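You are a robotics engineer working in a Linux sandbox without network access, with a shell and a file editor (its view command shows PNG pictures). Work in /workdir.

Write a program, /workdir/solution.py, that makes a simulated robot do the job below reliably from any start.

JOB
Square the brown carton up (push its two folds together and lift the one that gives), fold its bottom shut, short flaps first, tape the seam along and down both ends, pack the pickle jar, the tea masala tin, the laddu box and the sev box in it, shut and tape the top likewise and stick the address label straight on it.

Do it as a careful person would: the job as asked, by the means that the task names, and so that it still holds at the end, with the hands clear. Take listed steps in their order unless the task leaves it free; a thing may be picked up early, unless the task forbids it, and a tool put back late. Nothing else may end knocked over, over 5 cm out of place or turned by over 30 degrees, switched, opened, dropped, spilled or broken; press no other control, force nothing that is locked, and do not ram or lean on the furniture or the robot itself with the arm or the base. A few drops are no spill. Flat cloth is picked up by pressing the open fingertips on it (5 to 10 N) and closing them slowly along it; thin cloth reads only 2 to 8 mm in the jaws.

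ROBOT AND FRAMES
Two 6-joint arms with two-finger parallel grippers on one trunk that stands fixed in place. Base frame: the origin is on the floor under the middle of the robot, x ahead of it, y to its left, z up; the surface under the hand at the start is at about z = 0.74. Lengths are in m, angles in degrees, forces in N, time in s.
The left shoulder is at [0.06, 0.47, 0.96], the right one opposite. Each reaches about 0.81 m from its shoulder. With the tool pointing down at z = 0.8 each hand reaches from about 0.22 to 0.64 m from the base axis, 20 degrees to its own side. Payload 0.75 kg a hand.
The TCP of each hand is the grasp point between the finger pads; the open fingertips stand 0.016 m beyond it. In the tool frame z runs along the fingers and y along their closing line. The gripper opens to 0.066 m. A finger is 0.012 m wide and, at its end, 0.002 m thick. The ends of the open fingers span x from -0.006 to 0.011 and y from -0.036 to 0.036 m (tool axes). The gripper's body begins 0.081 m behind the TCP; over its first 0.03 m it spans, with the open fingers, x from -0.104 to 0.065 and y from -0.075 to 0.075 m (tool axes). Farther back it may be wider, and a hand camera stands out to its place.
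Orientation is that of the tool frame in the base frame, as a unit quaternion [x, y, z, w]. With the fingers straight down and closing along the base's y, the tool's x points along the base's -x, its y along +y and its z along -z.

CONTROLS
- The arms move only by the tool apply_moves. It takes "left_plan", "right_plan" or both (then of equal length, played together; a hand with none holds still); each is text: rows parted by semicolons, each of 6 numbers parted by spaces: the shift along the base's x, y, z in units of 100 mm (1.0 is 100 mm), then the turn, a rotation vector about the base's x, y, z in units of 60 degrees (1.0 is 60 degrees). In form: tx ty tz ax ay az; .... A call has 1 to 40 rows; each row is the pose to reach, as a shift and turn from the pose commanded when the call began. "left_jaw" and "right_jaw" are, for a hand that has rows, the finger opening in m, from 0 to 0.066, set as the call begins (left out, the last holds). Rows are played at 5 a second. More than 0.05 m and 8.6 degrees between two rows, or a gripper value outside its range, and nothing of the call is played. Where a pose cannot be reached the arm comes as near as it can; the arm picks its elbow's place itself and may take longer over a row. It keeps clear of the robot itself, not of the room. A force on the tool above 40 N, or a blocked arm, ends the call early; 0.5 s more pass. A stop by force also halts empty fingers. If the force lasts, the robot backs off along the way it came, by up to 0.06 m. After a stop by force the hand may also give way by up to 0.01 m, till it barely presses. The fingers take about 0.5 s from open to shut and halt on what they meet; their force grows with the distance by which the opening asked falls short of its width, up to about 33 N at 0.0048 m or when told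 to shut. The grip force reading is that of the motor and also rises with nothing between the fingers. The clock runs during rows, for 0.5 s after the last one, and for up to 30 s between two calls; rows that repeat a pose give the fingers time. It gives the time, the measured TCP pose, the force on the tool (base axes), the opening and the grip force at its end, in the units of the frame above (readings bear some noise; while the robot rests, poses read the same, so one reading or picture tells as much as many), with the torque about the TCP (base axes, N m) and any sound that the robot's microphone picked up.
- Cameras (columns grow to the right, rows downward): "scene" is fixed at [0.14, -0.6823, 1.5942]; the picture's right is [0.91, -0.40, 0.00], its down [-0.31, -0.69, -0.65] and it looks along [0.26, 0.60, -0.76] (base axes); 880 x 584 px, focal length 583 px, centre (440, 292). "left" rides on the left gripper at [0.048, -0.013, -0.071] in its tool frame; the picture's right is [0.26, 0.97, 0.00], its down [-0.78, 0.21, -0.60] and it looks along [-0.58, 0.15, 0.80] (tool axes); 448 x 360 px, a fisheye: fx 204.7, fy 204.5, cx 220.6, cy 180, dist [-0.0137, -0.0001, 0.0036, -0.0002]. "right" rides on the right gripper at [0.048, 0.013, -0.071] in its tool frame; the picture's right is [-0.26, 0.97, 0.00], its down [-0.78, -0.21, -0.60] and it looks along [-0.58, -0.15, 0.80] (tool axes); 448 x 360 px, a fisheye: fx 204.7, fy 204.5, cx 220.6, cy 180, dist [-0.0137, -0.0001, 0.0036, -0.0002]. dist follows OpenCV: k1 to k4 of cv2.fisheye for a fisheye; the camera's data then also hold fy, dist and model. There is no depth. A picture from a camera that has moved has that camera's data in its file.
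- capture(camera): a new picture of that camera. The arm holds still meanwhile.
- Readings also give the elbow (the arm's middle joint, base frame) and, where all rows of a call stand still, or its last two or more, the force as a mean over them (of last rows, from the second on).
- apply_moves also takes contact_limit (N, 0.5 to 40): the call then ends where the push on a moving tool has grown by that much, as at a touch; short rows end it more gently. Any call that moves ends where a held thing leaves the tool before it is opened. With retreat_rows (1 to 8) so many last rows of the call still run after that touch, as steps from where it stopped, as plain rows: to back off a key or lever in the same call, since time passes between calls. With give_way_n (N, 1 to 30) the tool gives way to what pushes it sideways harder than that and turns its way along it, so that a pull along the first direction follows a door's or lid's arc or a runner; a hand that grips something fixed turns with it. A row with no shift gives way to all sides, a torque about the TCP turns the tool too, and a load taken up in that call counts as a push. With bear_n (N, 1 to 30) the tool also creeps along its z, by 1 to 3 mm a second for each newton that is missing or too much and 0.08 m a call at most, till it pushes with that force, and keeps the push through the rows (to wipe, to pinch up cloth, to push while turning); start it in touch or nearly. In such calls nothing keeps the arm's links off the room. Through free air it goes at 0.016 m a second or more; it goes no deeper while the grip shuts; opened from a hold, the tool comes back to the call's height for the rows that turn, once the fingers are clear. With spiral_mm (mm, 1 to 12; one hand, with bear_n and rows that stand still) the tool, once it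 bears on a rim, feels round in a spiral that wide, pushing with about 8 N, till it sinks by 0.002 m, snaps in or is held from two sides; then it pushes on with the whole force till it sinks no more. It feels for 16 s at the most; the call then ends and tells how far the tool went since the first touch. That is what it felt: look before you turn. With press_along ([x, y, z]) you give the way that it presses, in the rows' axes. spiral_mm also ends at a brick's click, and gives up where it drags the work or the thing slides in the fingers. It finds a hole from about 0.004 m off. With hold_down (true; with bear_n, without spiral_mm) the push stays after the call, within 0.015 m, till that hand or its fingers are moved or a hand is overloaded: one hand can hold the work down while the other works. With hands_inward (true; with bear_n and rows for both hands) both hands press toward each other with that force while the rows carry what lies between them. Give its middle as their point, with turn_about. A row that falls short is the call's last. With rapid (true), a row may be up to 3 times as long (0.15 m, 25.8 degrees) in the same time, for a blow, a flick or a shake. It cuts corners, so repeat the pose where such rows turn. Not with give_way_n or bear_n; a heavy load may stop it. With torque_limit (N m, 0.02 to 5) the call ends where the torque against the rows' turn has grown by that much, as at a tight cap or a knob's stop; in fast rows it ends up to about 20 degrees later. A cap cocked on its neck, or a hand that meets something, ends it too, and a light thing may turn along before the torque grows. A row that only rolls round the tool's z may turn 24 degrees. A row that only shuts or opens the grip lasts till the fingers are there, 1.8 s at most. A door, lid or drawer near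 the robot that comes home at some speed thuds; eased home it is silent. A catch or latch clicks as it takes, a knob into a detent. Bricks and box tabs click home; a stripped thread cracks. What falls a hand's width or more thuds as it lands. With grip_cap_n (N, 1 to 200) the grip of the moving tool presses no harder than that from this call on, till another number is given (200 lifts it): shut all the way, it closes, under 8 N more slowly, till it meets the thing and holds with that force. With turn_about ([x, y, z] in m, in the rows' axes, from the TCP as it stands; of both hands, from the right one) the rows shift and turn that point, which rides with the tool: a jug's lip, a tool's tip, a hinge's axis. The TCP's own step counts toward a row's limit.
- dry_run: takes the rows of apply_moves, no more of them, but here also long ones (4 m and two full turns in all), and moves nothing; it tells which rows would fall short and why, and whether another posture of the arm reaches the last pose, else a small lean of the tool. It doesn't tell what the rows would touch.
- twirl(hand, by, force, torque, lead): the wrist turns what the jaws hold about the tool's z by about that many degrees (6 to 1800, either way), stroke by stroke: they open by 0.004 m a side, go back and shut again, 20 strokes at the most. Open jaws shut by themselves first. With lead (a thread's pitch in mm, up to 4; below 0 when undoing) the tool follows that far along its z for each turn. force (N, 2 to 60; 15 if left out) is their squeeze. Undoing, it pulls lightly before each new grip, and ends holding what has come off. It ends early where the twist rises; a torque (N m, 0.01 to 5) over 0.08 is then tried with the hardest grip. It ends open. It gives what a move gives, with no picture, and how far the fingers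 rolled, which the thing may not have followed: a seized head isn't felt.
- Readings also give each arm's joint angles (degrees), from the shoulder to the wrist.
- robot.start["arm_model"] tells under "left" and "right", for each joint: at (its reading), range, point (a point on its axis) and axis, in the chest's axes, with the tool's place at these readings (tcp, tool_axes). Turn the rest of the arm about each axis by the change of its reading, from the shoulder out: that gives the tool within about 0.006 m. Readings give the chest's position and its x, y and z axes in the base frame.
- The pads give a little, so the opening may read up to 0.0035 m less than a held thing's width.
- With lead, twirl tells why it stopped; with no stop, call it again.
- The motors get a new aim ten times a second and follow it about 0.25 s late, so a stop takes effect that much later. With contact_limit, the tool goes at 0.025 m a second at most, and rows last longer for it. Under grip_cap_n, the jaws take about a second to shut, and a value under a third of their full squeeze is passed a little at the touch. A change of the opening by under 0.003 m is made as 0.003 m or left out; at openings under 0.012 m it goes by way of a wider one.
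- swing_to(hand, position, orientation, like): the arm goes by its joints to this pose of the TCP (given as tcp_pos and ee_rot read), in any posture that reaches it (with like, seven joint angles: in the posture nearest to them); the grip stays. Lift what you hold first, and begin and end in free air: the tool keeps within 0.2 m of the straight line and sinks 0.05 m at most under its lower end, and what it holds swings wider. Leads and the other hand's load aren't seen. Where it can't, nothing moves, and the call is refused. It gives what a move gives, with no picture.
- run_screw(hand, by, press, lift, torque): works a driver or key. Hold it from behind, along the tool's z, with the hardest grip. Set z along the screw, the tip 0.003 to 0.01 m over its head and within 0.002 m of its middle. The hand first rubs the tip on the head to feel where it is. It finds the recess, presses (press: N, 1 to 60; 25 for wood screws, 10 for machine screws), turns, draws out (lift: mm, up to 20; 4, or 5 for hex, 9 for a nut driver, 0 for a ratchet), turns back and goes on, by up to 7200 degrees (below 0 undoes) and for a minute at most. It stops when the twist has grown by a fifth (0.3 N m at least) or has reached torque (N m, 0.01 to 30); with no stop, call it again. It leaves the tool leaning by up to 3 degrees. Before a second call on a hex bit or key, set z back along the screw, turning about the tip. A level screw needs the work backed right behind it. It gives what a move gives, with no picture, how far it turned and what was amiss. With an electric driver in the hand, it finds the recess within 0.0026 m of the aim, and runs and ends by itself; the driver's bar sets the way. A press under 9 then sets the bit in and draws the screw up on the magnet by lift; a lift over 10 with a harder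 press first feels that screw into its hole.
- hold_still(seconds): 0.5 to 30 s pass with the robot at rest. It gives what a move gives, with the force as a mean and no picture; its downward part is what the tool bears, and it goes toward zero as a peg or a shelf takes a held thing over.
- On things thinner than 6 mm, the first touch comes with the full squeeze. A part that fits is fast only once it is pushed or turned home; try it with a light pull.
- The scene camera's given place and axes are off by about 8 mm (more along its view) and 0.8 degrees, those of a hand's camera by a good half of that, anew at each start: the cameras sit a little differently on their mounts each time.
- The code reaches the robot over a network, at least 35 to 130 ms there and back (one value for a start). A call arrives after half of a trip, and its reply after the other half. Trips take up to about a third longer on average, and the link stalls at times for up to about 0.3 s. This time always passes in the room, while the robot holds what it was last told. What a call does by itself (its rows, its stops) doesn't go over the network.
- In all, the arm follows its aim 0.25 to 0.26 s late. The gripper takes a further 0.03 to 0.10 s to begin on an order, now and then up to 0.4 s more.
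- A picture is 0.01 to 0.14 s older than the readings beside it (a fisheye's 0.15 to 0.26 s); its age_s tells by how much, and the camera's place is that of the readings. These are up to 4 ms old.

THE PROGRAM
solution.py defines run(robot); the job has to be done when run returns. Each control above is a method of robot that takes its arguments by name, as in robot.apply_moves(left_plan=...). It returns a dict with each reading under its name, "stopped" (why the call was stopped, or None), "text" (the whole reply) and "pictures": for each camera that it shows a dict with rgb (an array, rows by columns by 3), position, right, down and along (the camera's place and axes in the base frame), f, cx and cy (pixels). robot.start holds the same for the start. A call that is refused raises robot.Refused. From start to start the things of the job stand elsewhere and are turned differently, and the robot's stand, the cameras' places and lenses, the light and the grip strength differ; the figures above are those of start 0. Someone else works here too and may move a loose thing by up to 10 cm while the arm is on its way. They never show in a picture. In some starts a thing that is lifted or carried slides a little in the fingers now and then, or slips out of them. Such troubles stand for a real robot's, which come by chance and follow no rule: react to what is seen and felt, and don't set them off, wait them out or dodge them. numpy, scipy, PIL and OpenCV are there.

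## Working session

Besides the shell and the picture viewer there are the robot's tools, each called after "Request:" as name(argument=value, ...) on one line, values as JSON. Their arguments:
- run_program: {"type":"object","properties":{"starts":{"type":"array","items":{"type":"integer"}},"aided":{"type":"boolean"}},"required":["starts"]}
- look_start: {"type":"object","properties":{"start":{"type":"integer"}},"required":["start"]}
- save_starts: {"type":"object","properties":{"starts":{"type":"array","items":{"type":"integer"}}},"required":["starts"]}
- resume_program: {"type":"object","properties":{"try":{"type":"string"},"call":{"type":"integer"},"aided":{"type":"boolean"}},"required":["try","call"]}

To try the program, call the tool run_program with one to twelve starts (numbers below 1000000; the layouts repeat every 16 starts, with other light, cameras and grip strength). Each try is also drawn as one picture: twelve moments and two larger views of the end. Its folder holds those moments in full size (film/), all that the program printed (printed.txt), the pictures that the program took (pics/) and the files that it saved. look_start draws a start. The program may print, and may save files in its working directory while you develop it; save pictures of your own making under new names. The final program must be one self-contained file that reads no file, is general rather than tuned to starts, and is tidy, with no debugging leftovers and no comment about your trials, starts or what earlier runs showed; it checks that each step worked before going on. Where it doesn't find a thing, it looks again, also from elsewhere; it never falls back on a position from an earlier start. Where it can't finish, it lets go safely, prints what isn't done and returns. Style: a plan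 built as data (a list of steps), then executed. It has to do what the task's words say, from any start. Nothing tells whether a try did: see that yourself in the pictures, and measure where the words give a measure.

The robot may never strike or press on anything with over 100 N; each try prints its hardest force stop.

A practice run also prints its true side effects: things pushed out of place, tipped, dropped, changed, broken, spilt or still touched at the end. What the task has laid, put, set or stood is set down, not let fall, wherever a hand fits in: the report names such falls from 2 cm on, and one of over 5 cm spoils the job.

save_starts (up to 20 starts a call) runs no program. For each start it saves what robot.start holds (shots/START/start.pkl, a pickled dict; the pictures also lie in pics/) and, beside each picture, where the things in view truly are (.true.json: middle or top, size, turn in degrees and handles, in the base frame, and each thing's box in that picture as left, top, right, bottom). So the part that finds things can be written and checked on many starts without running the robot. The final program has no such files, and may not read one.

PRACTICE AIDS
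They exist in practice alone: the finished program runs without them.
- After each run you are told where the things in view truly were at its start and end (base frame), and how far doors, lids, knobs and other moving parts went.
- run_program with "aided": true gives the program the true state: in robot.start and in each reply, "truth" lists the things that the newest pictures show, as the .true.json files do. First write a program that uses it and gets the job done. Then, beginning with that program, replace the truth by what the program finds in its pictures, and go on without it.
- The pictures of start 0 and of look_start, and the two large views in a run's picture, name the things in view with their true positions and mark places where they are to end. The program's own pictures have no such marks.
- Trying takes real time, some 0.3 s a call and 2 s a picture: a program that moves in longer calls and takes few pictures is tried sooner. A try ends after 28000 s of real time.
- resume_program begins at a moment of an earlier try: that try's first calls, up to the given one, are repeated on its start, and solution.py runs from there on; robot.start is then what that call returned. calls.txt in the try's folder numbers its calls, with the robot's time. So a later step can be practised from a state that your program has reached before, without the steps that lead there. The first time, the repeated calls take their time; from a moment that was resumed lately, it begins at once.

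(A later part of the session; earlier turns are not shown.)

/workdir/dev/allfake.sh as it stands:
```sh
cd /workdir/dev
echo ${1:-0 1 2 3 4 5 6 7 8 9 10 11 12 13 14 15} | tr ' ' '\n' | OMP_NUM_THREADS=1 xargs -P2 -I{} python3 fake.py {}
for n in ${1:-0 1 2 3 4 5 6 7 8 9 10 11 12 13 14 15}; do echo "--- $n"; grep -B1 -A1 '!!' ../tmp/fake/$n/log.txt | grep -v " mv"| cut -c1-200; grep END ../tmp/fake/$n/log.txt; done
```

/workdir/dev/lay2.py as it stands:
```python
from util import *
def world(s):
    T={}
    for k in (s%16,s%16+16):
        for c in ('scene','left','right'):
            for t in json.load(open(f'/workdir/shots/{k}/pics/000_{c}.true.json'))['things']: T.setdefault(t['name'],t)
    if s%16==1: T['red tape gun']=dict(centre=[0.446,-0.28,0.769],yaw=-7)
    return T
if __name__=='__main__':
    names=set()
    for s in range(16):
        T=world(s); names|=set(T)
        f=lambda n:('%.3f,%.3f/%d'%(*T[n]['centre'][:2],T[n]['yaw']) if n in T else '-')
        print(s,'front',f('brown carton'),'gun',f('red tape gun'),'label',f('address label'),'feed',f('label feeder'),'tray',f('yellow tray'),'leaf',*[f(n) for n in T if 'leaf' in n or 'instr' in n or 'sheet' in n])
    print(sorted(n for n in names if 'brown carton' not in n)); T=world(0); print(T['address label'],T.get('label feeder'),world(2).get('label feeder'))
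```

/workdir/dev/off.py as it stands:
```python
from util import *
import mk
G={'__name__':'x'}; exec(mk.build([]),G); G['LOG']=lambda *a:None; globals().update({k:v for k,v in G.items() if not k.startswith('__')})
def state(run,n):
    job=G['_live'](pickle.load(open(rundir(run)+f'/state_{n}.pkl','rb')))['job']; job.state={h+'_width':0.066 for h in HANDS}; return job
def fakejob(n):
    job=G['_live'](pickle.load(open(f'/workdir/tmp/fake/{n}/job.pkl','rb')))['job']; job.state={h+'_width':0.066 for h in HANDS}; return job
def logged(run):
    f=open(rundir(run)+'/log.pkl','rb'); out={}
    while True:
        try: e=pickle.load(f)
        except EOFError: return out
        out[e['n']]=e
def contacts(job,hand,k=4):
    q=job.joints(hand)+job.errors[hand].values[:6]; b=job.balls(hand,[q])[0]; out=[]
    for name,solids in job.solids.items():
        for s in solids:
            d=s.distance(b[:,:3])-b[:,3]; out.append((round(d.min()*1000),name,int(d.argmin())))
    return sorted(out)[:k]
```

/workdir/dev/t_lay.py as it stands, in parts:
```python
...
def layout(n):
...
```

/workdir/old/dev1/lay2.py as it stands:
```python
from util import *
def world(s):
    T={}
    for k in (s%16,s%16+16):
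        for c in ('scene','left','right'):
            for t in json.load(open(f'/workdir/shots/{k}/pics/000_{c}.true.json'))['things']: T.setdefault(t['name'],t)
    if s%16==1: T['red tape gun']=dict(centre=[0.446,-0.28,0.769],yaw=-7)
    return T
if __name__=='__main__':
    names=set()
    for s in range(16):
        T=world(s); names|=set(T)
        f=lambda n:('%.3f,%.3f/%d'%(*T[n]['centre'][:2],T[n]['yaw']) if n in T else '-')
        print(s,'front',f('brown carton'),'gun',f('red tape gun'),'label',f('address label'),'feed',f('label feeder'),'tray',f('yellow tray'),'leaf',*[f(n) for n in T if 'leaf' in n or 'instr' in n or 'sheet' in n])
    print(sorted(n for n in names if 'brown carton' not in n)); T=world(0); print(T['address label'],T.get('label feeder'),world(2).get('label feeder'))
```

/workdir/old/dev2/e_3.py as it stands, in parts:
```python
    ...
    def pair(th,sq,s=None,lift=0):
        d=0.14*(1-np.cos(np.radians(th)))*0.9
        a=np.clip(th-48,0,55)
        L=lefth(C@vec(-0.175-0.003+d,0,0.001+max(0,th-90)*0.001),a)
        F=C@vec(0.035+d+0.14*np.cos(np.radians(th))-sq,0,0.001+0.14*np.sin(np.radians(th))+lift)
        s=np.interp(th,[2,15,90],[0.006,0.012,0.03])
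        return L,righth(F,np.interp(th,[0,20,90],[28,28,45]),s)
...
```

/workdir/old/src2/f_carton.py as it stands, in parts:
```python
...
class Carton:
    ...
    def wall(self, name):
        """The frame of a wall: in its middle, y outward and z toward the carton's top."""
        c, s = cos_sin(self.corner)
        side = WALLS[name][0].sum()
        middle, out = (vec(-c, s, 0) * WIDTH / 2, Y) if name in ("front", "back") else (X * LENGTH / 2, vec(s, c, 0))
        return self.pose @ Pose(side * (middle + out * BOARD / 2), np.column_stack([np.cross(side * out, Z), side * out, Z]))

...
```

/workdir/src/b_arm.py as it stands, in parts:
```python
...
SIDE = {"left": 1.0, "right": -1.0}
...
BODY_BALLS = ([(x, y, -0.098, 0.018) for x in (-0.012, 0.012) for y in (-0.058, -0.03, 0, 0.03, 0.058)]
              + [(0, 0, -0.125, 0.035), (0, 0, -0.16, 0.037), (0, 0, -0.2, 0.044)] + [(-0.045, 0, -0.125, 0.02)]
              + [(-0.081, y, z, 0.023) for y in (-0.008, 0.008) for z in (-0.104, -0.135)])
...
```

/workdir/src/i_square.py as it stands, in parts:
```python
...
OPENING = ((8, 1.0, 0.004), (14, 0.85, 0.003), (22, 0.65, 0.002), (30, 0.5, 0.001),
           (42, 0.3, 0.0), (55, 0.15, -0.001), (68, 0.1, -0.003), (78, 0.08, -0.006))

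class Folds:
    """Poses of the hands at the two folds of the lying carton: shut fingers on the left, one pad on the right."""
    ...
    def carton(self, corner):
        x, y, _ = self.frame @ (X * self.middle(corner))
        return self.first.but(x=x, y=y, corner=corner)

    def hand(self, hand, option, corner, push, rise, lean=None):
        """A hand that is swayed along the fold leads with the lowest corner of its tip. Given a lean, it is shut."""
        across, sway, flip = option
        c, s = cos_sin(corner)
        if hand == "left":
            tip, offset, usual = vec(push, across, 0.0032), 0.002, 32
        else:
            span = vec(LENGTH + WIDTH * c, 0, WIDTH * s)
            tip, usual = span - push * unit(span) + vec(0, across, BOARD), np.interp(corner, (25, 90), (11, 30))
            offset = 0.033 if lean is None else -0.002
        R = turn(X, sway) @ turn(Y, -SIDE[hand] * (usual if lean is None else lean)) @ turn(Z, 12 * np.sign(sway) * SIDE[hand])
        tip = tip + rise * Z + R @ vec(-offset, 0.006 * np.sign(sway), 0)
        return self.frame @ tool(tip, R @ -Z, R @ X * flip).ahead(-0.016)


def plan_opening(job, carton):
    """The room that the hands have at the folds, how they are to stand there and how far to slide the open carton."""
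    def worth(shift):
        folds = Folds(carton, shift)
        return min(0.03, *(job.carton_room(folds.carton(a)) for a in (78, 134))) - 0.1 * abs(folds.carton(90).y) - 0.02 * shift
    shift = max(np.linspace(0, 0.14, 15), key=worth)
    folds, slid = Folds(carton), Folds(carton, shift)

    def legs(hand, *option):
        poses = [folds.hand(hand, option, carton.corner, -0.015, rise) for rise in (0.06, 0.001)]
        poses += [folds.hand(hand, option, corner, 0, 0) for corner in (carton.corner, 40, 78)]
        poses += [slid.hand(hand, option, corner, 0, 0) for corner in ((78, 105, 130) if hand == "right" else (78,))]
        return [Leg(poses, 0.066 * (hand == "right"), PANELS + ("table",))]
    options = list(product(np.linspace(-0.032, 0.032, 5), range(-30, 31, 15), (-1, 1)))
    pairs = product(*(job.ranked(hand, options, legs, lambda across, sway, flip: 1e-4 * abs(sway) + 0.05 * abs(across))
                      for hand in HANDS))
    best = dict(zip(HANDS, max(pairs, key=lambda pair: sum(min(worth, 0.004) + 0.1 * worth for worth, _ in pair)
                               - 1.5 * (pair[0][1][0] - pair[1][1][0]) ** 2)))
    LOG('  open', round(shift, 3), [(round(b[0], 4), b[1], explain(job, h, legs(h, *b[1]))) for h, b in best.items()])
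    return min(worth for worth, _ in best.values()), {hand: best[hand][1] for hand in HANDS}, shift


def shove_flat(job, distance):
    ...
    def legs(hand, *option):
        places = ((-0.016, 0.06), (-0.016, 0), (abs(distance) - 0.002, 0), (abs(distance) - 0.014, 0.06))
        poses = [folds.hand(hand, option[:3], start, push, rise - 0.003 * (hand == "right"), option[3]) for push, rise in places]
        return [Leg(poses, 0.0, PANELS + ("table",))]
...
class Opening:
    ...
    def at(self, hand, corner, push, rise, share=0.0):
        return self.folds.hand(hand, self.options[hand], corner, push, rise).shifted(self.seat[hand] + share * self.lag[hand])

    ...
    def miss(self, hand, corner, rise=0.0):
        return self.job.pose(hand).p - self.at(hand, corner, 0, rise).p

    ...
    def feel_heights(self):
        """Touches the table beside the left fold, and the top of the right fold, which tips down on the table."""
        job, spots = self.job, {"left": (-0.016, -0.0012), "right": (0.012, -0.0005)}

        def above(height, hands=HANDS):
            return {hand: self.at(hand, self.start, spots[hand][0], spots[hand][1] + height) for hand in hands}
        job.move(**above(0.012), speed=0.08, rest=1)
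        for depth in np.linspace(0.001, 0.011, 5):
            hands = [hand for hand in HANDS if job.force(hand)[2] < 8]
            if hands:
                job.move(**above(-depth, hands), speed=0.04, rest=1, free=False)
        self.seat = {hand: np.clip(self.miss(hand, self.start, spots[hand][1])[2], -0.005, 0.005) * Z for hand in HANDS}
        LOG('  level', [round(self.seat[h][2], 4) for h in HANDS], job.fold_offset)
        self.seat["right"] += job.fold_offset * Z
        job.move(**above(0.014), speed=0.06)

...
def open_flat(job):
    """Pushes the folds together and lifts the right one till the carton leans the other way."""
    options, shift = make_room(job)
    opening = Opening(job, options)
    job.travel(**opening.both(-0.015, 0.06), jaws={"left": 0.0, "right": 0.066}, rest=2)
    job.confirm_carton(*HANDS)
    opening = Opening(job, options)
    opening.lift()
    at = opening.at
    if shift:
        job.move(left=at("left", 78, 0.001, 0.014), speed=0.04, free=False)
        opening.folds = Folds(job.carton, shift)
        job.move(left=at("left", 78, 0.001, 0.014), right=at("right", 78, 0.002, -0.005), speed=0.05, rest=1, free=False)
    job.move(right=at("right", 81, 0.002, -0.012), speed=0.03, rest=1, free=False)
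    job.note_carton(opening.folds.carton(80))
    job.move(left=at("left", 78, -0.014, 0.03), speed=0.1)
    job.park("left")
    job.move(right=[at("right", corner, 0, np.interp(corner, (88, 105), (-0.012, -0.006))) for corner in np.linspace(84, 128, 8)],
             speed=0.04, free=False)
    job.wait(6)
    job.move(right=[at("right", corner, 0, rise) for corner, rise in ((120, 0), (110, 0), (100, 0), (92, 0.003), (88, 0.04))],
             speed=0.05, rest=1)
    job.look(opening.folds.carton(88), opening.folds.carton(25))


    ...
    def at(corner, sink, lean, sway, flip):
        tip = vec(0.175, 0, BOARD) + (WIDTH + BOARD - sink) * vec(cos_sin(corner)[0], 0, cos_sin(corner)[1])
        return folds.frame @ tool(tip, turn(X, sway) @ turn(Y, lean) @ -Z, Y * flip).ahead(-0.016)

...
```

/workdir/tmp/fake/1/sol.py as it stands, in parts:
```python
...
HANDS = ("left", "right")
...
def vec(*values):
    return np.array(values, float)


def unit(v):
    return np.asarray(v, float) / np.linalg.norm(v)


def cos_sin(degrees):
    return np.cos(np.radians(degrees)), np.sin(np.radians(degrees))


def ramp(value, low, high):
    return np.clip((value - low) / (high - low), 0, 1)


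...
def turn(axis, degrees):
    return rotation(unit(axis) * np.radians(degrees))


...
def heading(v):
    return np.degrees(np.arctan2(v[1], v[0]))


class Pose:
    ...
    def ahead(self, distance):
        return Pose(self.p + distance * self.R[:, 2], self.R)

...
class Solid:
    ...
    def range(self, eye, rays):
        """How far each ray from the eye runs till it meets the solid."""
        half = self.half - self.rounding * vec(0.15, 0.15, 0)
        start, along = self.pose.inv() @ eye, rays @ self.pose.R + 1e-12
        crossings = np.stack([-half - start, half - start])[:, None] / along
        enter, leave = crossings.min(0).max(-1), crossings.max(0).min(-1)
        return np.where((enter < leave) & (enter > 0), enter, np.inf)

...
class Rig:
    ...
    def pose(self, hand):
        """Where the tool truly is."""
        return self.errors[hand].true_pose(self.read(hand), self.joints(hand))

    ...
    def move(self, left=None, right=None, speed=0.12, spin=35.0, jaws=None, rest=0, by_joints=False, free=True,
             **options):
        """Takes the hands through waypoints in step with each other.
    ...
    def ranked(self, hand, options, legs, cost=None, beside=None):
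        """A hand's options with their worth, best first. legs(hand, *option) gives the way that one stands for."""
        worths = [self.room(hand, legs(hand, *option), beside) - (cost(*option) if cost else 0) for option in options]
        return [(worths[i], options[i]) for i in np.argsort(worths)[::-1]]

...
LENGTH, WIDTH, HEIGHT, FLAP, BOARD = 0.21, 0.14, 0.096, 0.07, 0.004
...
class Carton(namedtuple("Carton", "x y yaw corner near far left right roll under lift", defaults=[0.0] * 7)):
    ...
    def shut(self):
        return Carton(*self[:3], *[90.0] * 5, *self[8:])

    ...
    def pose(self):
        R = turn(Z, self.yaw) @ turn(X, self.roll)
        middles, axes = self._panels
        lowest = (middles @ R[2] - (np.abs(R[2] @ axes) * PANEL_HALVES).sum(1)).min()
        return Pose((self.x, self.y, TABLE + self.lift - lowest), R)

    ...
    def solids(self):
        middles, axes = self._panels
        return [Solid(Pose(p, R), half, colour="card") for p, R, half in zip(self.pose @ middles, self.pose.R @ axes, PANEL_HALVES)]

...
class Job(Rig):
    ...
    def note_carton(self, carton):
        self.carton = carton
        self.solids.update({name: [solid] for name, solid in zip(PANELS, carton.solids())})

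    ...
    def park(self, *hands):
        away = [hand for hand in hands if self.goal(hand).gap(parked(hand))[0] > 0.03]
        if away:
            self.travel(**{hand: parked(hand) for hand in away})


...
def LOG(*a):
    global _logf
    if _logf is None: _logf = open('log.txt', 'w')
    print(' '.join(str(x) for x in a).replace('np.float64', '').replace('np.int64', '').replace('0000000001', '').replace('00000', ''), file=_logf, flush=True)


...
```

```bash
cd /workdir && for s in 0 2 4 8 9 13 14; do echo "--- $s $(grep -c misses runs/077_start$s/log.txt) $(grep -c squeeze runs/077_start$s/log.txt) $(grep 'level\|opened\|!!' runs/077_start$s/log.txt | cut -c1-80 | tr '\n' ' ') $(grep squeeze runs/077_start$s/log.txt | tail -1)"; done;  for s in 3 12 15; do echo "--- $s"; awk '/^== 2 /{p=1} p' runs/077_start$s/log.txt | grep -v "choose vant\| mv \|again" | head -32 | cut -c1-150 | sed 's/array//g'; done
```

```text
--- 0 3 8   level [(0.0007), (-0.0006)] 0.0   opened 0.0026 [0.0074 0.0029 0.0075]    squeeze 21.5 0.0035 [array([-7.5,  5.1, -0.4]), array([-11.1,   4.6,  -0.4])]
--- 2 1 14   level [(0.0001), (-0.0024)] 0.0   opened 0.0052 [-0.0002  0.0098  0.013 ]    squeeze 16.6 0.0057 [array([-3.8,  1.8, -1.1]), array([-9.5,  5.4,  0.3])]
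--- 4 1 7   level [(-0.0007), (0.0015)] 0.0   opened 0.0006 [0.0061 0.002  0.0022]    squeeze 23.8 0.0042 [array([-2.9, -0.1, -0.9]), array([-7.1,  2.4, -4.4])]
--- 8 1 7   level [(-0.0004), (0.0001)] 0.0   opened -0.001 [0.0085 0.0016 0.0011]    squeeze 23.5 0.0046 [array([-6.7,  2.3, -0.9]), array([-11.3,   4.5,  -1.7])]
--- 9 1 14   level [(0.0015), (-0.0025)] 0.0   opened 0.0044 [0.0006 0.0085 0.0107]    squeeze 20.6 0.0034 [array([-1.4,  0.9, -0.7]), array([-4.8,  3. , -0.1])]
--- 13 1 10   level [(-0.0022), (-0.0033)] 0.0   opened 0.0027 [0.0044 0.0044 0.0059]    squeeze 21.9 0.0078 [array([-2.3, -0.4, -1. ]), array([-10.1,   2.7,  -0.5])]
--- 14 2 7   level [(-0.0016), (0.0033)] 0.0   opened 0.0001 [0.0074 0.0006 0.0036]    squeeze 25.1 0.0037 [array([-10.2,   2.4,  -0.4]), array([-14. ,   4. ,  -3.4])]
--- 3
== 2 square the carton up [40] sim 60 real 90
  open 0.03 [((0.0051), ((-0.016), 0, -1), ''), ((0.0185), ((-0.016), 0, -1), '')]
  track [43] (429 -80 -89.6 th2.0 n0 f0 l0 r0 R90) q0.72 0.2s true (425 -80 -89.9 th2.0 n0 f0 l0 r-0 R90)
  level [(0.005), (-0.0009)] 0.0
  misses [-0.0011  0.0019]
  misses [ 0.0003 -0.0009]
  squeeze 1.5 -0.0 [([-0.8,  0.2, -0. ]), ([-0.7,  2.4, -1.9])]
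  squeeze 1.9 0.0067 [([ 0.2, -0.4,  0.1]), ([-6.5,  1.7, -0.3])]
  squeeze 1.9 0.0129 [([ 0.2, -0.3,  0.1]), ([-12.7,   0.8,  -0.6])]
  squeeze 2.7 0.0186 [([ 0.2, -0.1,  0.1]), ([-18.4,  -0. ,   0.4])]
!! [58] attempt 0 Failure('the pad went over the fold') [('square_up', 1532), ('open_flat', 1488), ('lift', 1466)]
  track [66] (433 -55 -92.0 th2.1 n0 f0 l0 r0 R90) q0.71 0.2s true (425 -56 -91.6 th2.0 n0 f0 l0 r0 R90)
  open 0.06 [((-0.0076), ((-0.016), 0, -1), '<-6 L0@1 ball12 laddu box>'), ((0.0185), ((-0.016), 0, -1), '')]
  open 0.04 [((0.0011), ((-0.032), -15, -1), '<5 L0@1 ball11 tray>'), ((0.0177), ((-0.032), 0, -1), '')]
  open 0.02 [((0.0089), ((-0.032), 0, -1), ''), ((0.0177), ((-0.032), 0, -1), '')]
  choose shove_flat left 0.0112 ((-0.06666666666666668), 0, -1, 8) 
  track [69] (432 -58 -92.2 th2.1 n0 f0 l0 r0 R90) q0.72 0.1s true (425 -56 -91.6 th2.0 n0 f0 l0 r0 R90)
  track [75] (440 -82 -88.7 th1.6 n0 f0 l0 r0 R90) q0.84 0.4s true (433 -81 -88.8 th2.0 n0 f0 l0 r0 R90)
  open 0.03 [((0.0043), ((-0.032), 0, -1), ''), ((0.0177), ((-0.032), 0, -1), '')]
  track [78] (439 -81 -88.3 th1.6 n0 f0 l0 r0 R90) q0.71 0.2s true (433 -81 -88.8 th2.0 n0 f0 l0 r0 R90)
  level [(0.005), (0.0005)] -0.0025
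  misses [-0.001  -0.0014]
  misses [-0.      0.0012]
  misses [-0.0002 -0.0002]
  squeeze 2.9 -0.0015 [([-0.7,  0.1, -0.4]), ([ 0.8, -0.6,  0.3])]
  squeeze 3.5 0.0039 [([ 0.3,  0.4, -0.1]), ([-3.6, -0.4, -0.7])]
  squeeze 2.3 0.0111 [([1.1, 0.4, 0.5]), ([-9.9,  0.3,  0. ])]
  squeeze 4.4 0.0137 [([-0.1,  0.2, -0.2]), ([-13.8,   1.1,  -0.2])]
  squeeze 10.5 0.014 [([-0.8,  0.3, -0.6]), ([-14.8,   1.5,  -0.6])]
  squeeze 12.3 0.0138 [([-2.2,  0.4, -0.8]), ([-16.1,   1.4,  -2.4])]
  squeeze 4.9 0.0306 [([ 0.9, -0.3,  0.8]), ([-29.7,  -1.5,   0.1])]
!! [99] attempt 1 Failure('the pad went over the fold') [('square_up', 1532), ('open_flat', 1488), ('lift', 1466)]
--- 12
== 2 square the carton up [40] sim 61 real 97
  open 0.1 [((0.0077), ((-0.032), 0, -1), ''), ((-0.0061), ((-0.032), 30, -1), '<1 L0 joints [ 46.  17.  87. -47.  15.  33.]..[ 56.  36. 106.  12.  26
  open 0.12 [((0.0112), ((-0.032), 0, -1), ''), ((0.0007), ((-0.032), 15, -1), '<5 L0@1 ball3 tape gun>')]
  choose shove_flat right 0.0089 ((-0.06666666666666668), 0, -1, -4) 
  track [43] (434 59 -83.2 th2.0 n0 f0 l0 r0 R90) q0.84 0.1s true (440 56 -83.5 th2.0 n0 f0 l0 r0 R90)
  track [49] (438 75 -86.4 th1.5 n0 f0 l0 r0 R90) q0.88 0.2s true (445 70 -86.8 th2.0 n0 f0 l0 r0 R90)
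  open 0.11 [((0.0062), ((-0.032), 0, -1), ''), ((0.0009), ((-0.032), 15, -1), '<5 L0@1 ball3 tape gun>')]
  track [52] (437 75 -86.1 th1.5 n0 f0 l0 r0 R90) q0.71 0.2s true (445 70 -86.8 th2.0 n0 f0 l0 r0 R90)
  level [(0.0049), (0.0019)] 0.0
  misses [ 0.0004 -0.0008]
  squeeze 2.6 -0.0001 [([ 0.6, -0.9, -0.4]), ([ 0.6, -0.2, -1. ])]
  squeeze 3.8 0.0036 [([-1.1,  0.4, -0.6]), ([-4.7,  0.2, -0.9])]
  squeeze 8.1 0.0042 [([-1.3,  0.5, -0.6]), ([-5.4,  2. , -1.7])]
  squeeze 10.1 0.0052 [([-1.4,  0.8, -0.5]), ([-6.6,  4. , -4.2])]
  squeeze 11.0 0.0122 [([-0.1,  0.4,  0. ]), ([-12.3,   1.9,  -1.9])]
  squeeze 13.5 0.0156 [([0.3, 0.6, 0.2]), ([-15.3,   0.9,  -3.1])]
  squeeze 12.4 0.021 [([0.6, 0.3, 0.5]), ([-20.3,  -0.4,  -1.7])]
!! [66] attempt 0 Failure('the pad went over the fold') [('square_up', 1532), ('open_flat', 1488), ('lift', 1466)]
  track [74] (433 99 -88.4 th1.7 n0 f0 l0 r0 R90) q0.85 0.2s true (439 94 -88.7 th2.0 n0 f0 l0 r0 R90)
  open 0.14 [((-0.007), ((0.0), 0, -1), '<-6 L0@1 ball16 laddu box>'), ((0.0118), ((-0.016), 15, -1), '')]
  open 0.12 [((0.0063), ((-0.032), 0, -1), ''), ((0.0123), ((-0.032), 15, -1), '')]
  choose shove_flat left 0.0134 ((-0.03333333333333334), 0, -1, -4) 
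  track [77] (430 98 -88.9 th1.7 n0 f0 l0 r0 R90) q0.94 0.1s true (439 94 -88.7 th2.0 n0 f0 l0 r0 R90)
  track [83] (435 83 -87.3 th1.4 n0 f0 l0 r0 R90) q0.87 0.2s true (441 78 -87.7 th2.0 n0 f0 l0 r0 R90)
  open 0.12 [((0.0063), ((-0.032), 0, -1), ''), ((0.009), ((-0.032), 15, -1), '')]
  track [86] (433 83 -86.8 th1.4 n0 f0 l0 r0 R90) q0.68 0.2s true (441 78 -87.7 th2.0 n0 f0 l0 r0 R90)
  level [(0.005), (0.002)] -0.0025
  misses [0.0008 0.0001]
  squeeze 4.5 0.0003 [([-0.2, -0.4,  0.9]), ([-0.5,  0.1, -0.5])]
  squeeze 3.6 0.0065 [([0.1, 0.2, 0.7]), ([-6.4,  0.2, -0.3])]
  squeeze 4.1 0.0135 [([0.4, 0.2, 0.2]), ([-13.1,  -0.9,   0. ])]
  squeeze 7.9 0.0168 [([0.8, 1.1, 0.2]), ([-16. ,  -0.4,  -0.7])]
--- 15
== 2 square the carton up [40] sim 64 real 96
  open 0.0 [((0.0144), ((0.032), -30, -1), ''), ((0.0115), ((-0.032), 0, -1), '')]
  track [43] (412 -79 -89.8 th2.0 n0 f0 l0 r0 R90) q0.71 0.2s true (415 -77 -89.8 th2.0 n0 f0 l0 r0 R90)
  level [(-0.0022), (-0.0007)] 0.0
  misses [-0.0011  0.0004]
  squeeze 2.1 -0.0032 [([-1.4, -0.4, -1.3]), ([ 1.8, -1.5,  0.5])]
  squeeze 3.9 0.002 [([-0.4,  0.3, -1. ]), ([-2.4, -0.7, -1.3])]
  squeeze 6.7 0.004 [([-1.2,  0.3, -1. ]), ([-5.2, -0.4, -1.3])]
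  squeeze 8.9 0.005 [([-3.9,  2.1, -0.8]), ([-8.9, -0.8, -1.5])]
  squeeze 13.1 0.0054 [([-4.3,  3.3, -1.1]), ([-9.7, -0. , -2.9])]
  squeeze 18.0 0.0065 [([-4.7,  3.7, -1. ]), ([-11.2,   1. ,  -2.5])]
  squeeze 21.3 0.0077 [([-6.1,  4.3, -1. ]), ([-13.8,   1.8,  -1.4])]
  opened -0.001 [0.0003 0.0024 0.0006]
  track [70] (396 62 -105.8 th145.3 n0 f0 l0 r0 R90) q0.39 0.3s true (397 66 -107.7 th29.0 n1 f0 l0 r1 R90) tilt 21
!! [70] attempt 0 Failure("the carton isn't square") [('square_up', 1537)]
  track [78] (394 64 -106.8 th146.4 n0 f0 l0 r0 R90) q0.30 0.2s true (397 66 -107.7 th29.0 n1 f0 l0 r1 R90) tilt 21
  track [78] (394 64 -106.8 th146.4 n0 f0 l0 r0 R90) q0.30 0.1s true (397 66 -107.7 th29.0 n1 f0 l0 r1 R90) tilt 21
  track [81] (393 69 -108.4 th146.7 n0 f0 l0 r0 R90) q0.34 0.3s true (397 66 -107.7 th29.0 n1 f0 l0 r1 R90) tilt 21
  track [81] (393 69 -108.4 th146.7 n0 f0 l0 r0 R90) q0.34 0.2s true (397 66 -107.7 th29.0 n1 f0 l0 r1 R90) tilt 21
  track [84] (394 66 -107.2 th146.5 n0 f0 l0 r0 R90) q0.36 0.4s true (397 66 -107.7 th29.0 n1 f0 l0 r1 R90) tilt 21
  track [84] (394 66 -107.2 th146.5 n0 f0 l0 r0 R90) q0.36 0.3s true (397 66 -107.7 th29.0 n1 f0 l0 r1 R90) tilt 21
!! [84] recovery 1 Failure("the carton can't be made out") [('look', 1185)]
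  track [92] (394 66 -108.2 th146.5 n0 f0 l0 r0 R90) q0.32 0.2s true (397 66 -107.7 th29.0 n1 f0 l0 r0 R90) tilt 21
  track [92] (394 66 -108.2 th146.5 n0 f0 l0 r0 R90) q0.32 0.1s true (397 66 -107.7 th29.0 n1 f0 l0 r0 R90) tilt 21
  track [95] (393 68 -108.8 th146.3 n0 f0 l0 r0 R90) q0.32 0.5s true (397 66 -107.7 th29.0 n1 f0 l0 r0 R90) tilt 21
  track [95] (393 68 -108.8 th146.3 n0 f0 l0 r0 R90) q0.32 0.2s true (397 66 -107.7 th29.0 n1 f0 l0 r0 R90) tilt 21
  track [98] (394 66 -107.8 th146.3 n0 f0 l0 r0 R90) q0.36 0.4s true (397 66 -107.7 th29.0 n1 f0 l0 r1 R90) tilt 21
  track [98] (394 66 -107.8 th146.3 n0 f0 l0 r0 R90) q0.36 0.3s true (397 66 -107.7 th29.0 n1 f0 l0 r1 R90) tilt 21
!! [98] recovery 2 Failure("the carton can't be made out") [('look', 1185)]
  track [106] (394 65 -106.8 th146.5 n0 f0 l0 r0 R90) q0.32 0.2s true (397 66 -107.7 th29.0 n1 f0 l0 r1 R90) tilt 21
  track [106] (394 65 -106.8 th146.5 n0 f0 l0 r0 R90) q0.32 0.2s true (397 66 -107.7 th29.0 n1 f0 l0 r1 R90) tilt 21
  track [109] (393 68 -108.6 th146.7 n0 f0 l0 r0 R90) q0.33 0.3s true (397 66 -107.7 th29.0 n1 f0 l0 r1 R90) tilt 21
```

```bash
cd /workdir && for s in 3 12; do grep -B8 -m1 "level" runs/077_start$s/log.txt | grep mv; done; echo; grep -A9 -m1 opened runs/077_start15/log.txt | cut -c1-140; for s in 0 14; do grep -A8 -m1 opened runs/077_start$s/log.txt | cut -c1-140; done; cd dev; cat > /tmp/t.py <<'EOF'
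import sys; sys.path.insert(0,'/workdir/dev')
from off import *
from t_lay import layout
for s,n in ((3,46),(12,55)):
    job=state(f'77_{s}',40); L=logged(f'77_{s}')
    for k in (n-1,n):
        job.state=L[k]['state']; print(s,k,job.pose('left').ahead(0.016).p,contacts(job,'left',6))
    j,T=layout(s); t=[t for k,t in T.items() if 'tray' in k]
    print(job.solids['tray'][0].pose.p,heading(job.solids['tray'][0].pose.R[:,0]),t and (t[0]['centre'],t[0]['yaw'],t[0]['size']))
EOF
python3 /tmp/t.py
```

```text
   mv 41 ('l', [-7, 2, -2, 1, 0, 1], [1, -1, 1]) ('r', [0, 0, 3, 0, 0, 0], [4, 2, -2])
   mv 44 ('l', [4, 0, 4, 0, 0, 0], [-2, 2, 2]) ('r', [0, -1, -1, 0, 0, 0], [-3, -2, 0])
   mv 45 ('l', [2, -1, 7, -1, -1, 0], [-2, 3, 19]) ('r', [-1, 1, 1, 0, 0, 0], [-3, -2, 2])
   mv 46 ('r', [0, 2, 3, 0, 0, 0], [-4, -2, 7])
   mv 47 ('r', [0, 2, 5, 0, 0, 0], [-5, -4, 11])
   mv 47 ('l', [-1, 1, -6, 1, 0, 0], [-2, 2, 0]) ('r', [-1, 5, 0, 1, 0, 1], [0, 0, -2])
   mv 50 ('l', [-6, 1, 3, 1, 0, 1], [1, -1, 1]) ('r', [3, -3, -2, -1, 0, -1], [0, 0, 1])
   mv 53 ('l', [5, -1, 2, 0, 0, 0], [-3, 1, 1]) ('r', [-1, -1, 0, 0, 0, 0], [-3, -4, 2])
   mv 54 ('l', [0, 0, 6, 0, -1, 0], [-1, 0, 22]) ('r', [1, 1, 3, 0, 0, 0], [-4, -3, 5])
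   mv 55 ('r', [2, 1, 6, 0, -1, 0], [-6, -5, 8])

  opened -0.001 [0.0003 0.0024 0.0006]
   mv 61 ('l', [3, 7, -1, 0, 0, 1], [1, 2, -2]) ('r', [3, -2, 5, 0, 0, -1], [-4, -6, 9])
   mv 62 ('r', [4, 2, 14, 1, -1, -1], [-5, -8, 15])
   mv 63 ('l', [2, 1, -1, 0, 1, 1], [6, -5, -5])
   mv 64 ('l', [2, -4, 7, 0, 0, -1], [2, -1, 0])
   mv 65 ('r', [0, -3, -7, -1, 0, 0], [-2, -5, 1])
   mv 67 ('r', [2, -3, -2, 0, 0, 0], [0, 0, -3])
  choose vantage left 0.0197 (0, 0, 150, 0) 
  choose vantage right 0.0197 (0, 0, -150, 0) 
   mv 68 ('l', [-1, 1, -5, 0, 0, 0], [-2, 2, 0]) ('r', [-2, 1, -2, 0, 1, 1], [2, 2, 0])
  opened 0.0026 [0.0074 0.0029 0.0075]
   mv 74 ('l', [3, 5, 1, 0, 0, 0], [1, 1, -3]) ('r', [6, 3, 7, 0, -1, 0], [-5, -6, 8])
   mv 75 ('r', [7, 1, 13, 1, -1, 0], [-8, -12, 15])
   mv 76 ('l', [1, 0, -2, 0, 0, 0], [3, -2, -3])
   mv 77 ('l', [4, -3, 8, -1, 0, -1], [4, 0, 0])
   mv 78 ('r', [3, 5, 2, 0, 0, 0], [-3, -2, 4])
   mv 80 ('r', [6, 1, -1, 0, 0, 0], [1, 1, -2])
  choose vantage left 0.0198 (0, 0, 150, 0) 
  choose vantage right 0.0198 (0, 0, -150, 0) 
  opened 0.0001 [0.0074 0.0006 0.0036]
   mv 64 ('l', [2, 8, 1, 1, 0, 0], [-5, 5, -1]) ('r', [7, 1, 6, 1, -1, -1], [-7, -7, 8])
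   mv 65 ('l', [0, 7, -4, 1, 1, 0], [5, 0, -4])
   mv 66 ('l', [4, 9, -4, 1, 0, 0], [-5, 8, 0]) ('r', [7, -2, 5, 0, -1, -1], [3, 1, 4])
   mv 67 ('r', [7, -1, 13, 1, -1, -1], [-8, -11, 15])
   mv 68 ('l', [2, 1, -1, 0, 0, 0], [6, -3, -2])
   mv 69 ('l', [1, -5, 9, 0, 0, -1], [3, 0, 0])
   mv 70 ('r', [4, 4, 7, 1, -1, 0], [-3, -2, 6])
   mv 72 ('r', [6, 0, -2, 0, 0, -1], [0, 0, -3])
3 45 [0.4146 0.1108 0.7466] [(4, 'table', 9), (8, 'pickle jar', 27), (10, 'tray', 11), (11, 'pickle jar', 27), (12, 'laddu box', 12), (12, 'left', 0)]
3 46 [0.4146 0.1106 0.7468] [(4, 'table', 9), (8, 'pickle jar', 27), (10, 'tray', 11), (11, 'pickle jar', 27), (12, 'laddu box', 12), (12, 'left', 0)]
[0.4485 0.2672 0.746 ] 45.37129039798512 ([0.441, 0.268, 0.746], 45.0, [0.2, 0.22, 0.012])
12 54 [0.3925 0.264  0.7458] [(3, 'table', 9), (12, 'laddu box', 22), (26, 'left', 0), (26, 'tray', 12), (27, 'near', 0), (40, 'left flap', 0)]
12 55 [0.3925 0.2641 0.7459] [(4, 'table', 9), (13, 'laddu box', 22), (26, 'left', 0), (27, 'near', 0), (27, 'tray', 12), (40, 'left flap', 0)]
[0.488  0.4074 0.746 ] 162.67420707474307 ([0.495, 0.399, 0.746], -19.0, [0.2, 0.22, 0.012])
```

View /workdir/runs/077_start15/film.png

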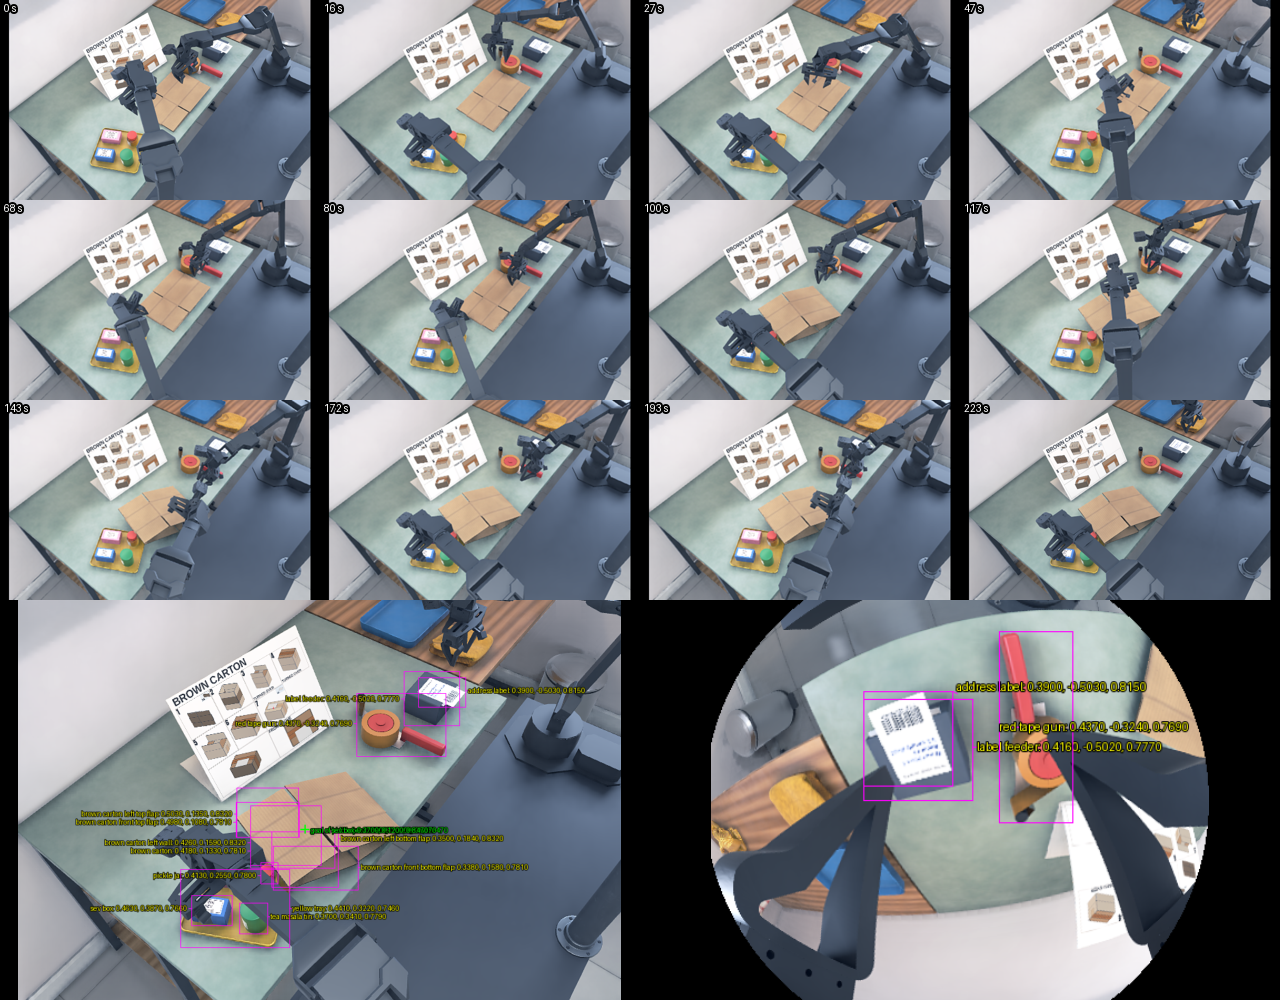

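```bash
cd /workdir && cat > /tmp/e.py <<'EOF'
import sys; sys.path.insert(0,'/workdir/dev'); from ed import sub
sub('b_arm.py','''              + [(0, 0, -0.125, 0.035),''','''              + [(0, y, -0.087, 0.011) for y in (-0.069, 0.069)]
              + [(0, 0, -0.125, 0.035),''')
sub('i_square.py','(68, 0.1, -0.003), (78, 0.08, -0.006))','(65, 0.1, -0.003), (74, 0.08, -0.006))')
sub('i_square.py','''        across, sway, flip = option
        c, s = cos_sin(corner)
        if hand == "left":
            tip, offset, usual = vec(push, across, 0.0032), 0.002, 32
        else:
            span = vec(LENGTH + WIDTH * c, 0, WIDTH * s)
            tip, usual = span - push * unit(span) + vec(0, across, BOARD), np.interp(corner, (25, 90), (11, 30))
            offset = 0.033 if lean is None else -0.002
        R = turn(X, sway) @ turn(Y, -SIDE[hand] * (usual if lean is None else lean)) @ turn(Z, 12 * np.sign(sway) * SIDE[hand])
''','''        across, sway, flip, lean = option
        c, s = cos_sin(corner)
        if hand == "left":
            tip, offset = vec(push, across, 0.0032), 0.002
        else:
            span = vec(LENGTH + WIDTH * c, 0, WIDTH * s)
            tip, offset = span - push * unit(span) + vec(0, across, BOARD), -0.002 if shut else 0.033
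            lean += 19 * ramp(corner, 25, 90)
        R = turn(X, sway) @ turn(Y, -SIDE[hand] * lean) @ turn(Z, 12 * np.sign(sway) * SIDE[hand])
''')
sub('i_square.py','''push, rise, lean=None):
        """A hand that is swayed along the fold leads with the lowest corner of its tip. Given a lean, it is shut."""''','''push, rise, shut=False):
        """A hand that is swayed along the fold leads with the lowest corner of its tip."""''')
sub('i_square.py','''def plan_opening(job, carton):''','''def up_the_wall(corner):
    """The push and the rise that put the left tip against the middle of the left wall."""
    c, s = cos_sin(corner)
    return 0.06 * c - BOARD / s, 0.06 * s


def plan_opening(job, carton):''')
sub('i_square.py','''        poses += [folds.hand(hand, option, corner, 0, 0) for corner in (carton.corner, 40, 78)]
        poses += [slid.hand(hand, option, corner, 0, 0) for corner in ((78, 105, 130) if hand == "right" else (78,))]
''','''        poses += [folds.hand(hand, option, corner, 0, 0) for corner in (carton.corner, 40, 74)]
        poses += [slid.hand(hand, option, corner, *(up_the_wall(corner) if hand == "left" else (0, 0)))
                  for corner in (74, 98, 130)[:2 + (hand == "right")]]
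''')
sub('i_square.py','''    options = list(product(np.linspace(-0.032, 0.032, 5), range(-30, 31, 15), (-1, 1)))
    pairs = product(*(job.ranked(hand, options, legs, lambda across, sway, flip: 1e-4 * abs(sway) + 0.05 * abs(across))
                      for hand in HANDS))
    best = dict(zip(HANDS, max(pairs, key=lambda pair: sum(min(worth, 0.004) + 0.1 * worth for worth, _ in pair)
                               - 1.5 * (pair[0][1][0] - pair[1][1][0]) ** 2)))
''','''
    def cost(across, sway, flip, lean):
        return 1e-4 * abs(sway) + 0.05 * abs(across) + (0.002 + 0.001 * abs(sway)) * (lean == 27)
    pairs = product(*(job.ranked(hand, list(product(np.linspace(-0.032, 0.032, 5), range(-30, 31, 15), (-1, 1), leans)), legs, cost)
                      for hand, leans in zip(HANDS, ((32, 27), [11]))))
    best = dict(zip(HANDS, max(pairs, key=lambda pair: sum(min(worth, 0.004) + 0.1 * worth for worth, _ in pair)
                               - 2 * (pair[0][1][0] - pair[1][1][0]) ** 2)))
''')
sub('i_square.py','folds.hand(hand, option[:3], start, push, rise - 0.003 * (hand == "right"), option[3])','folds.hand(hand, option, start, push, rise - 0.003 * (hand == "right"), True)')
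sub('i_square.py','''        self.seat = {hand: np.clip(self.miss(hand, self.start, spots[hand][1])[2], -0.005, 0.005) * Z for hand in HANDS}
        LOG('  level', [round(self.seat[h][2], 4) for h in HANDS], job.fold_offset)
''','''        self.seat = {hand: self.miss(hand, self.start, spots[hand][1])[2] * Z for hand in HANDS}
        LOG('  level', [round(self.seat[h][2], 4) for h in HANDS], job.fold_offset)
''')
sub('i_square.py','''    at = opening.at
    if shift:
        job.move(left=at("left", 78, 0.001, 0.014), speed=0.04, free=False)
        opening.folds = Folds(job.carton, shift)
        job.move(left=at("left", 78, 0.001, 0.014), right=at("right", 78, 0.002, -0.005), speed=0.05, rest=1, free=False)
    job.move(right=at("right", 81, 0.002, -0.012), speed=0.03, rest=1, free=False)
    job.note_carton(opening.folds.carton(80))
    job.move(left=at("left", 78, -0.014, 0.03), speed=0.1)
    job.park("left")
    job.move(right=[at("right", corner, 0, np.interp(corner, (88, 105), (-0.012, -0.006))) for corner in np.linspace(84, 128, 8)],
             speed=0.04, free=False)
''','''    at = opening.at
    job.move(left=[at("left", 74, -0.003, 0.012), at("left", 74, *up_the_wall(74))], speed=0.05, free=False)
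    opening.folds = Folds(job.carton, shift)
    corners = (74, 82, 90, 98)
    job.move(left=[at("left", corner, *up_the_wall(corner)) for corner in corners],
             right=[at("right", corner, 0.001, -0.006) for corner in corners], speed=0.05, rest=1, free=False)
    job.note_carton(opening.folds.carton(98))
    job.move(left=at("left", 98, -0.035, 0.085), speed=0.1)
    job.park("left")
    job.move(right=[at("right", corner, 0, -0.006) for corner in np.linspace(104, 128, 5)], speed=0.04, free=False)
''')
sub('i_square.py','for a in (78, 134))','for a in (74, 134))')
EOF
cd dev && python3 /tmp/e.py && time bash allfake.sh 2>&1 | tail -60
```

```text
--- 0
== END [350] sim 691 real 43
--- 1
== END [351] sim 690 real 46
--- 2
== END [353] sim 729 real 50
--- 3
== END [341] sim 670 real 46
--- 4
== END [351] sim 698 real 49
--- 5
== END [351] sim 686 real 49
--- 6
== END [341] sim 682 real 45
--- 7
== END [351] sim 686 real 49
--- 8
== END [352] sim 701 real 51
--- 9
== END [350] sim 687 real 49
--- 10
== END [360] sim 706 real 51
--- 11
== END [350] sim 682 real 50
--- 12
== END [350] sim 700 real 52
--- 13
== END [352] sim 694 real 52
--- 14
  choose carrying -0.0087 [((0.0024), (30, 1, 0.015), ''), ((-0.0087), (-40, -1, 0.03), '<-3 L0@0 ball39 trunk>')]
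!! [54] attempt 0 Failure('the hands have no room to carry the carton') [('stand_up', 1616), ('carry', 1589)]
STOPPED at 3 stand it bottom up
--- 15
== END [351] sim 685 real 51
real	6m37.160s
user	12m21.434s
sys	0m1.099s
```

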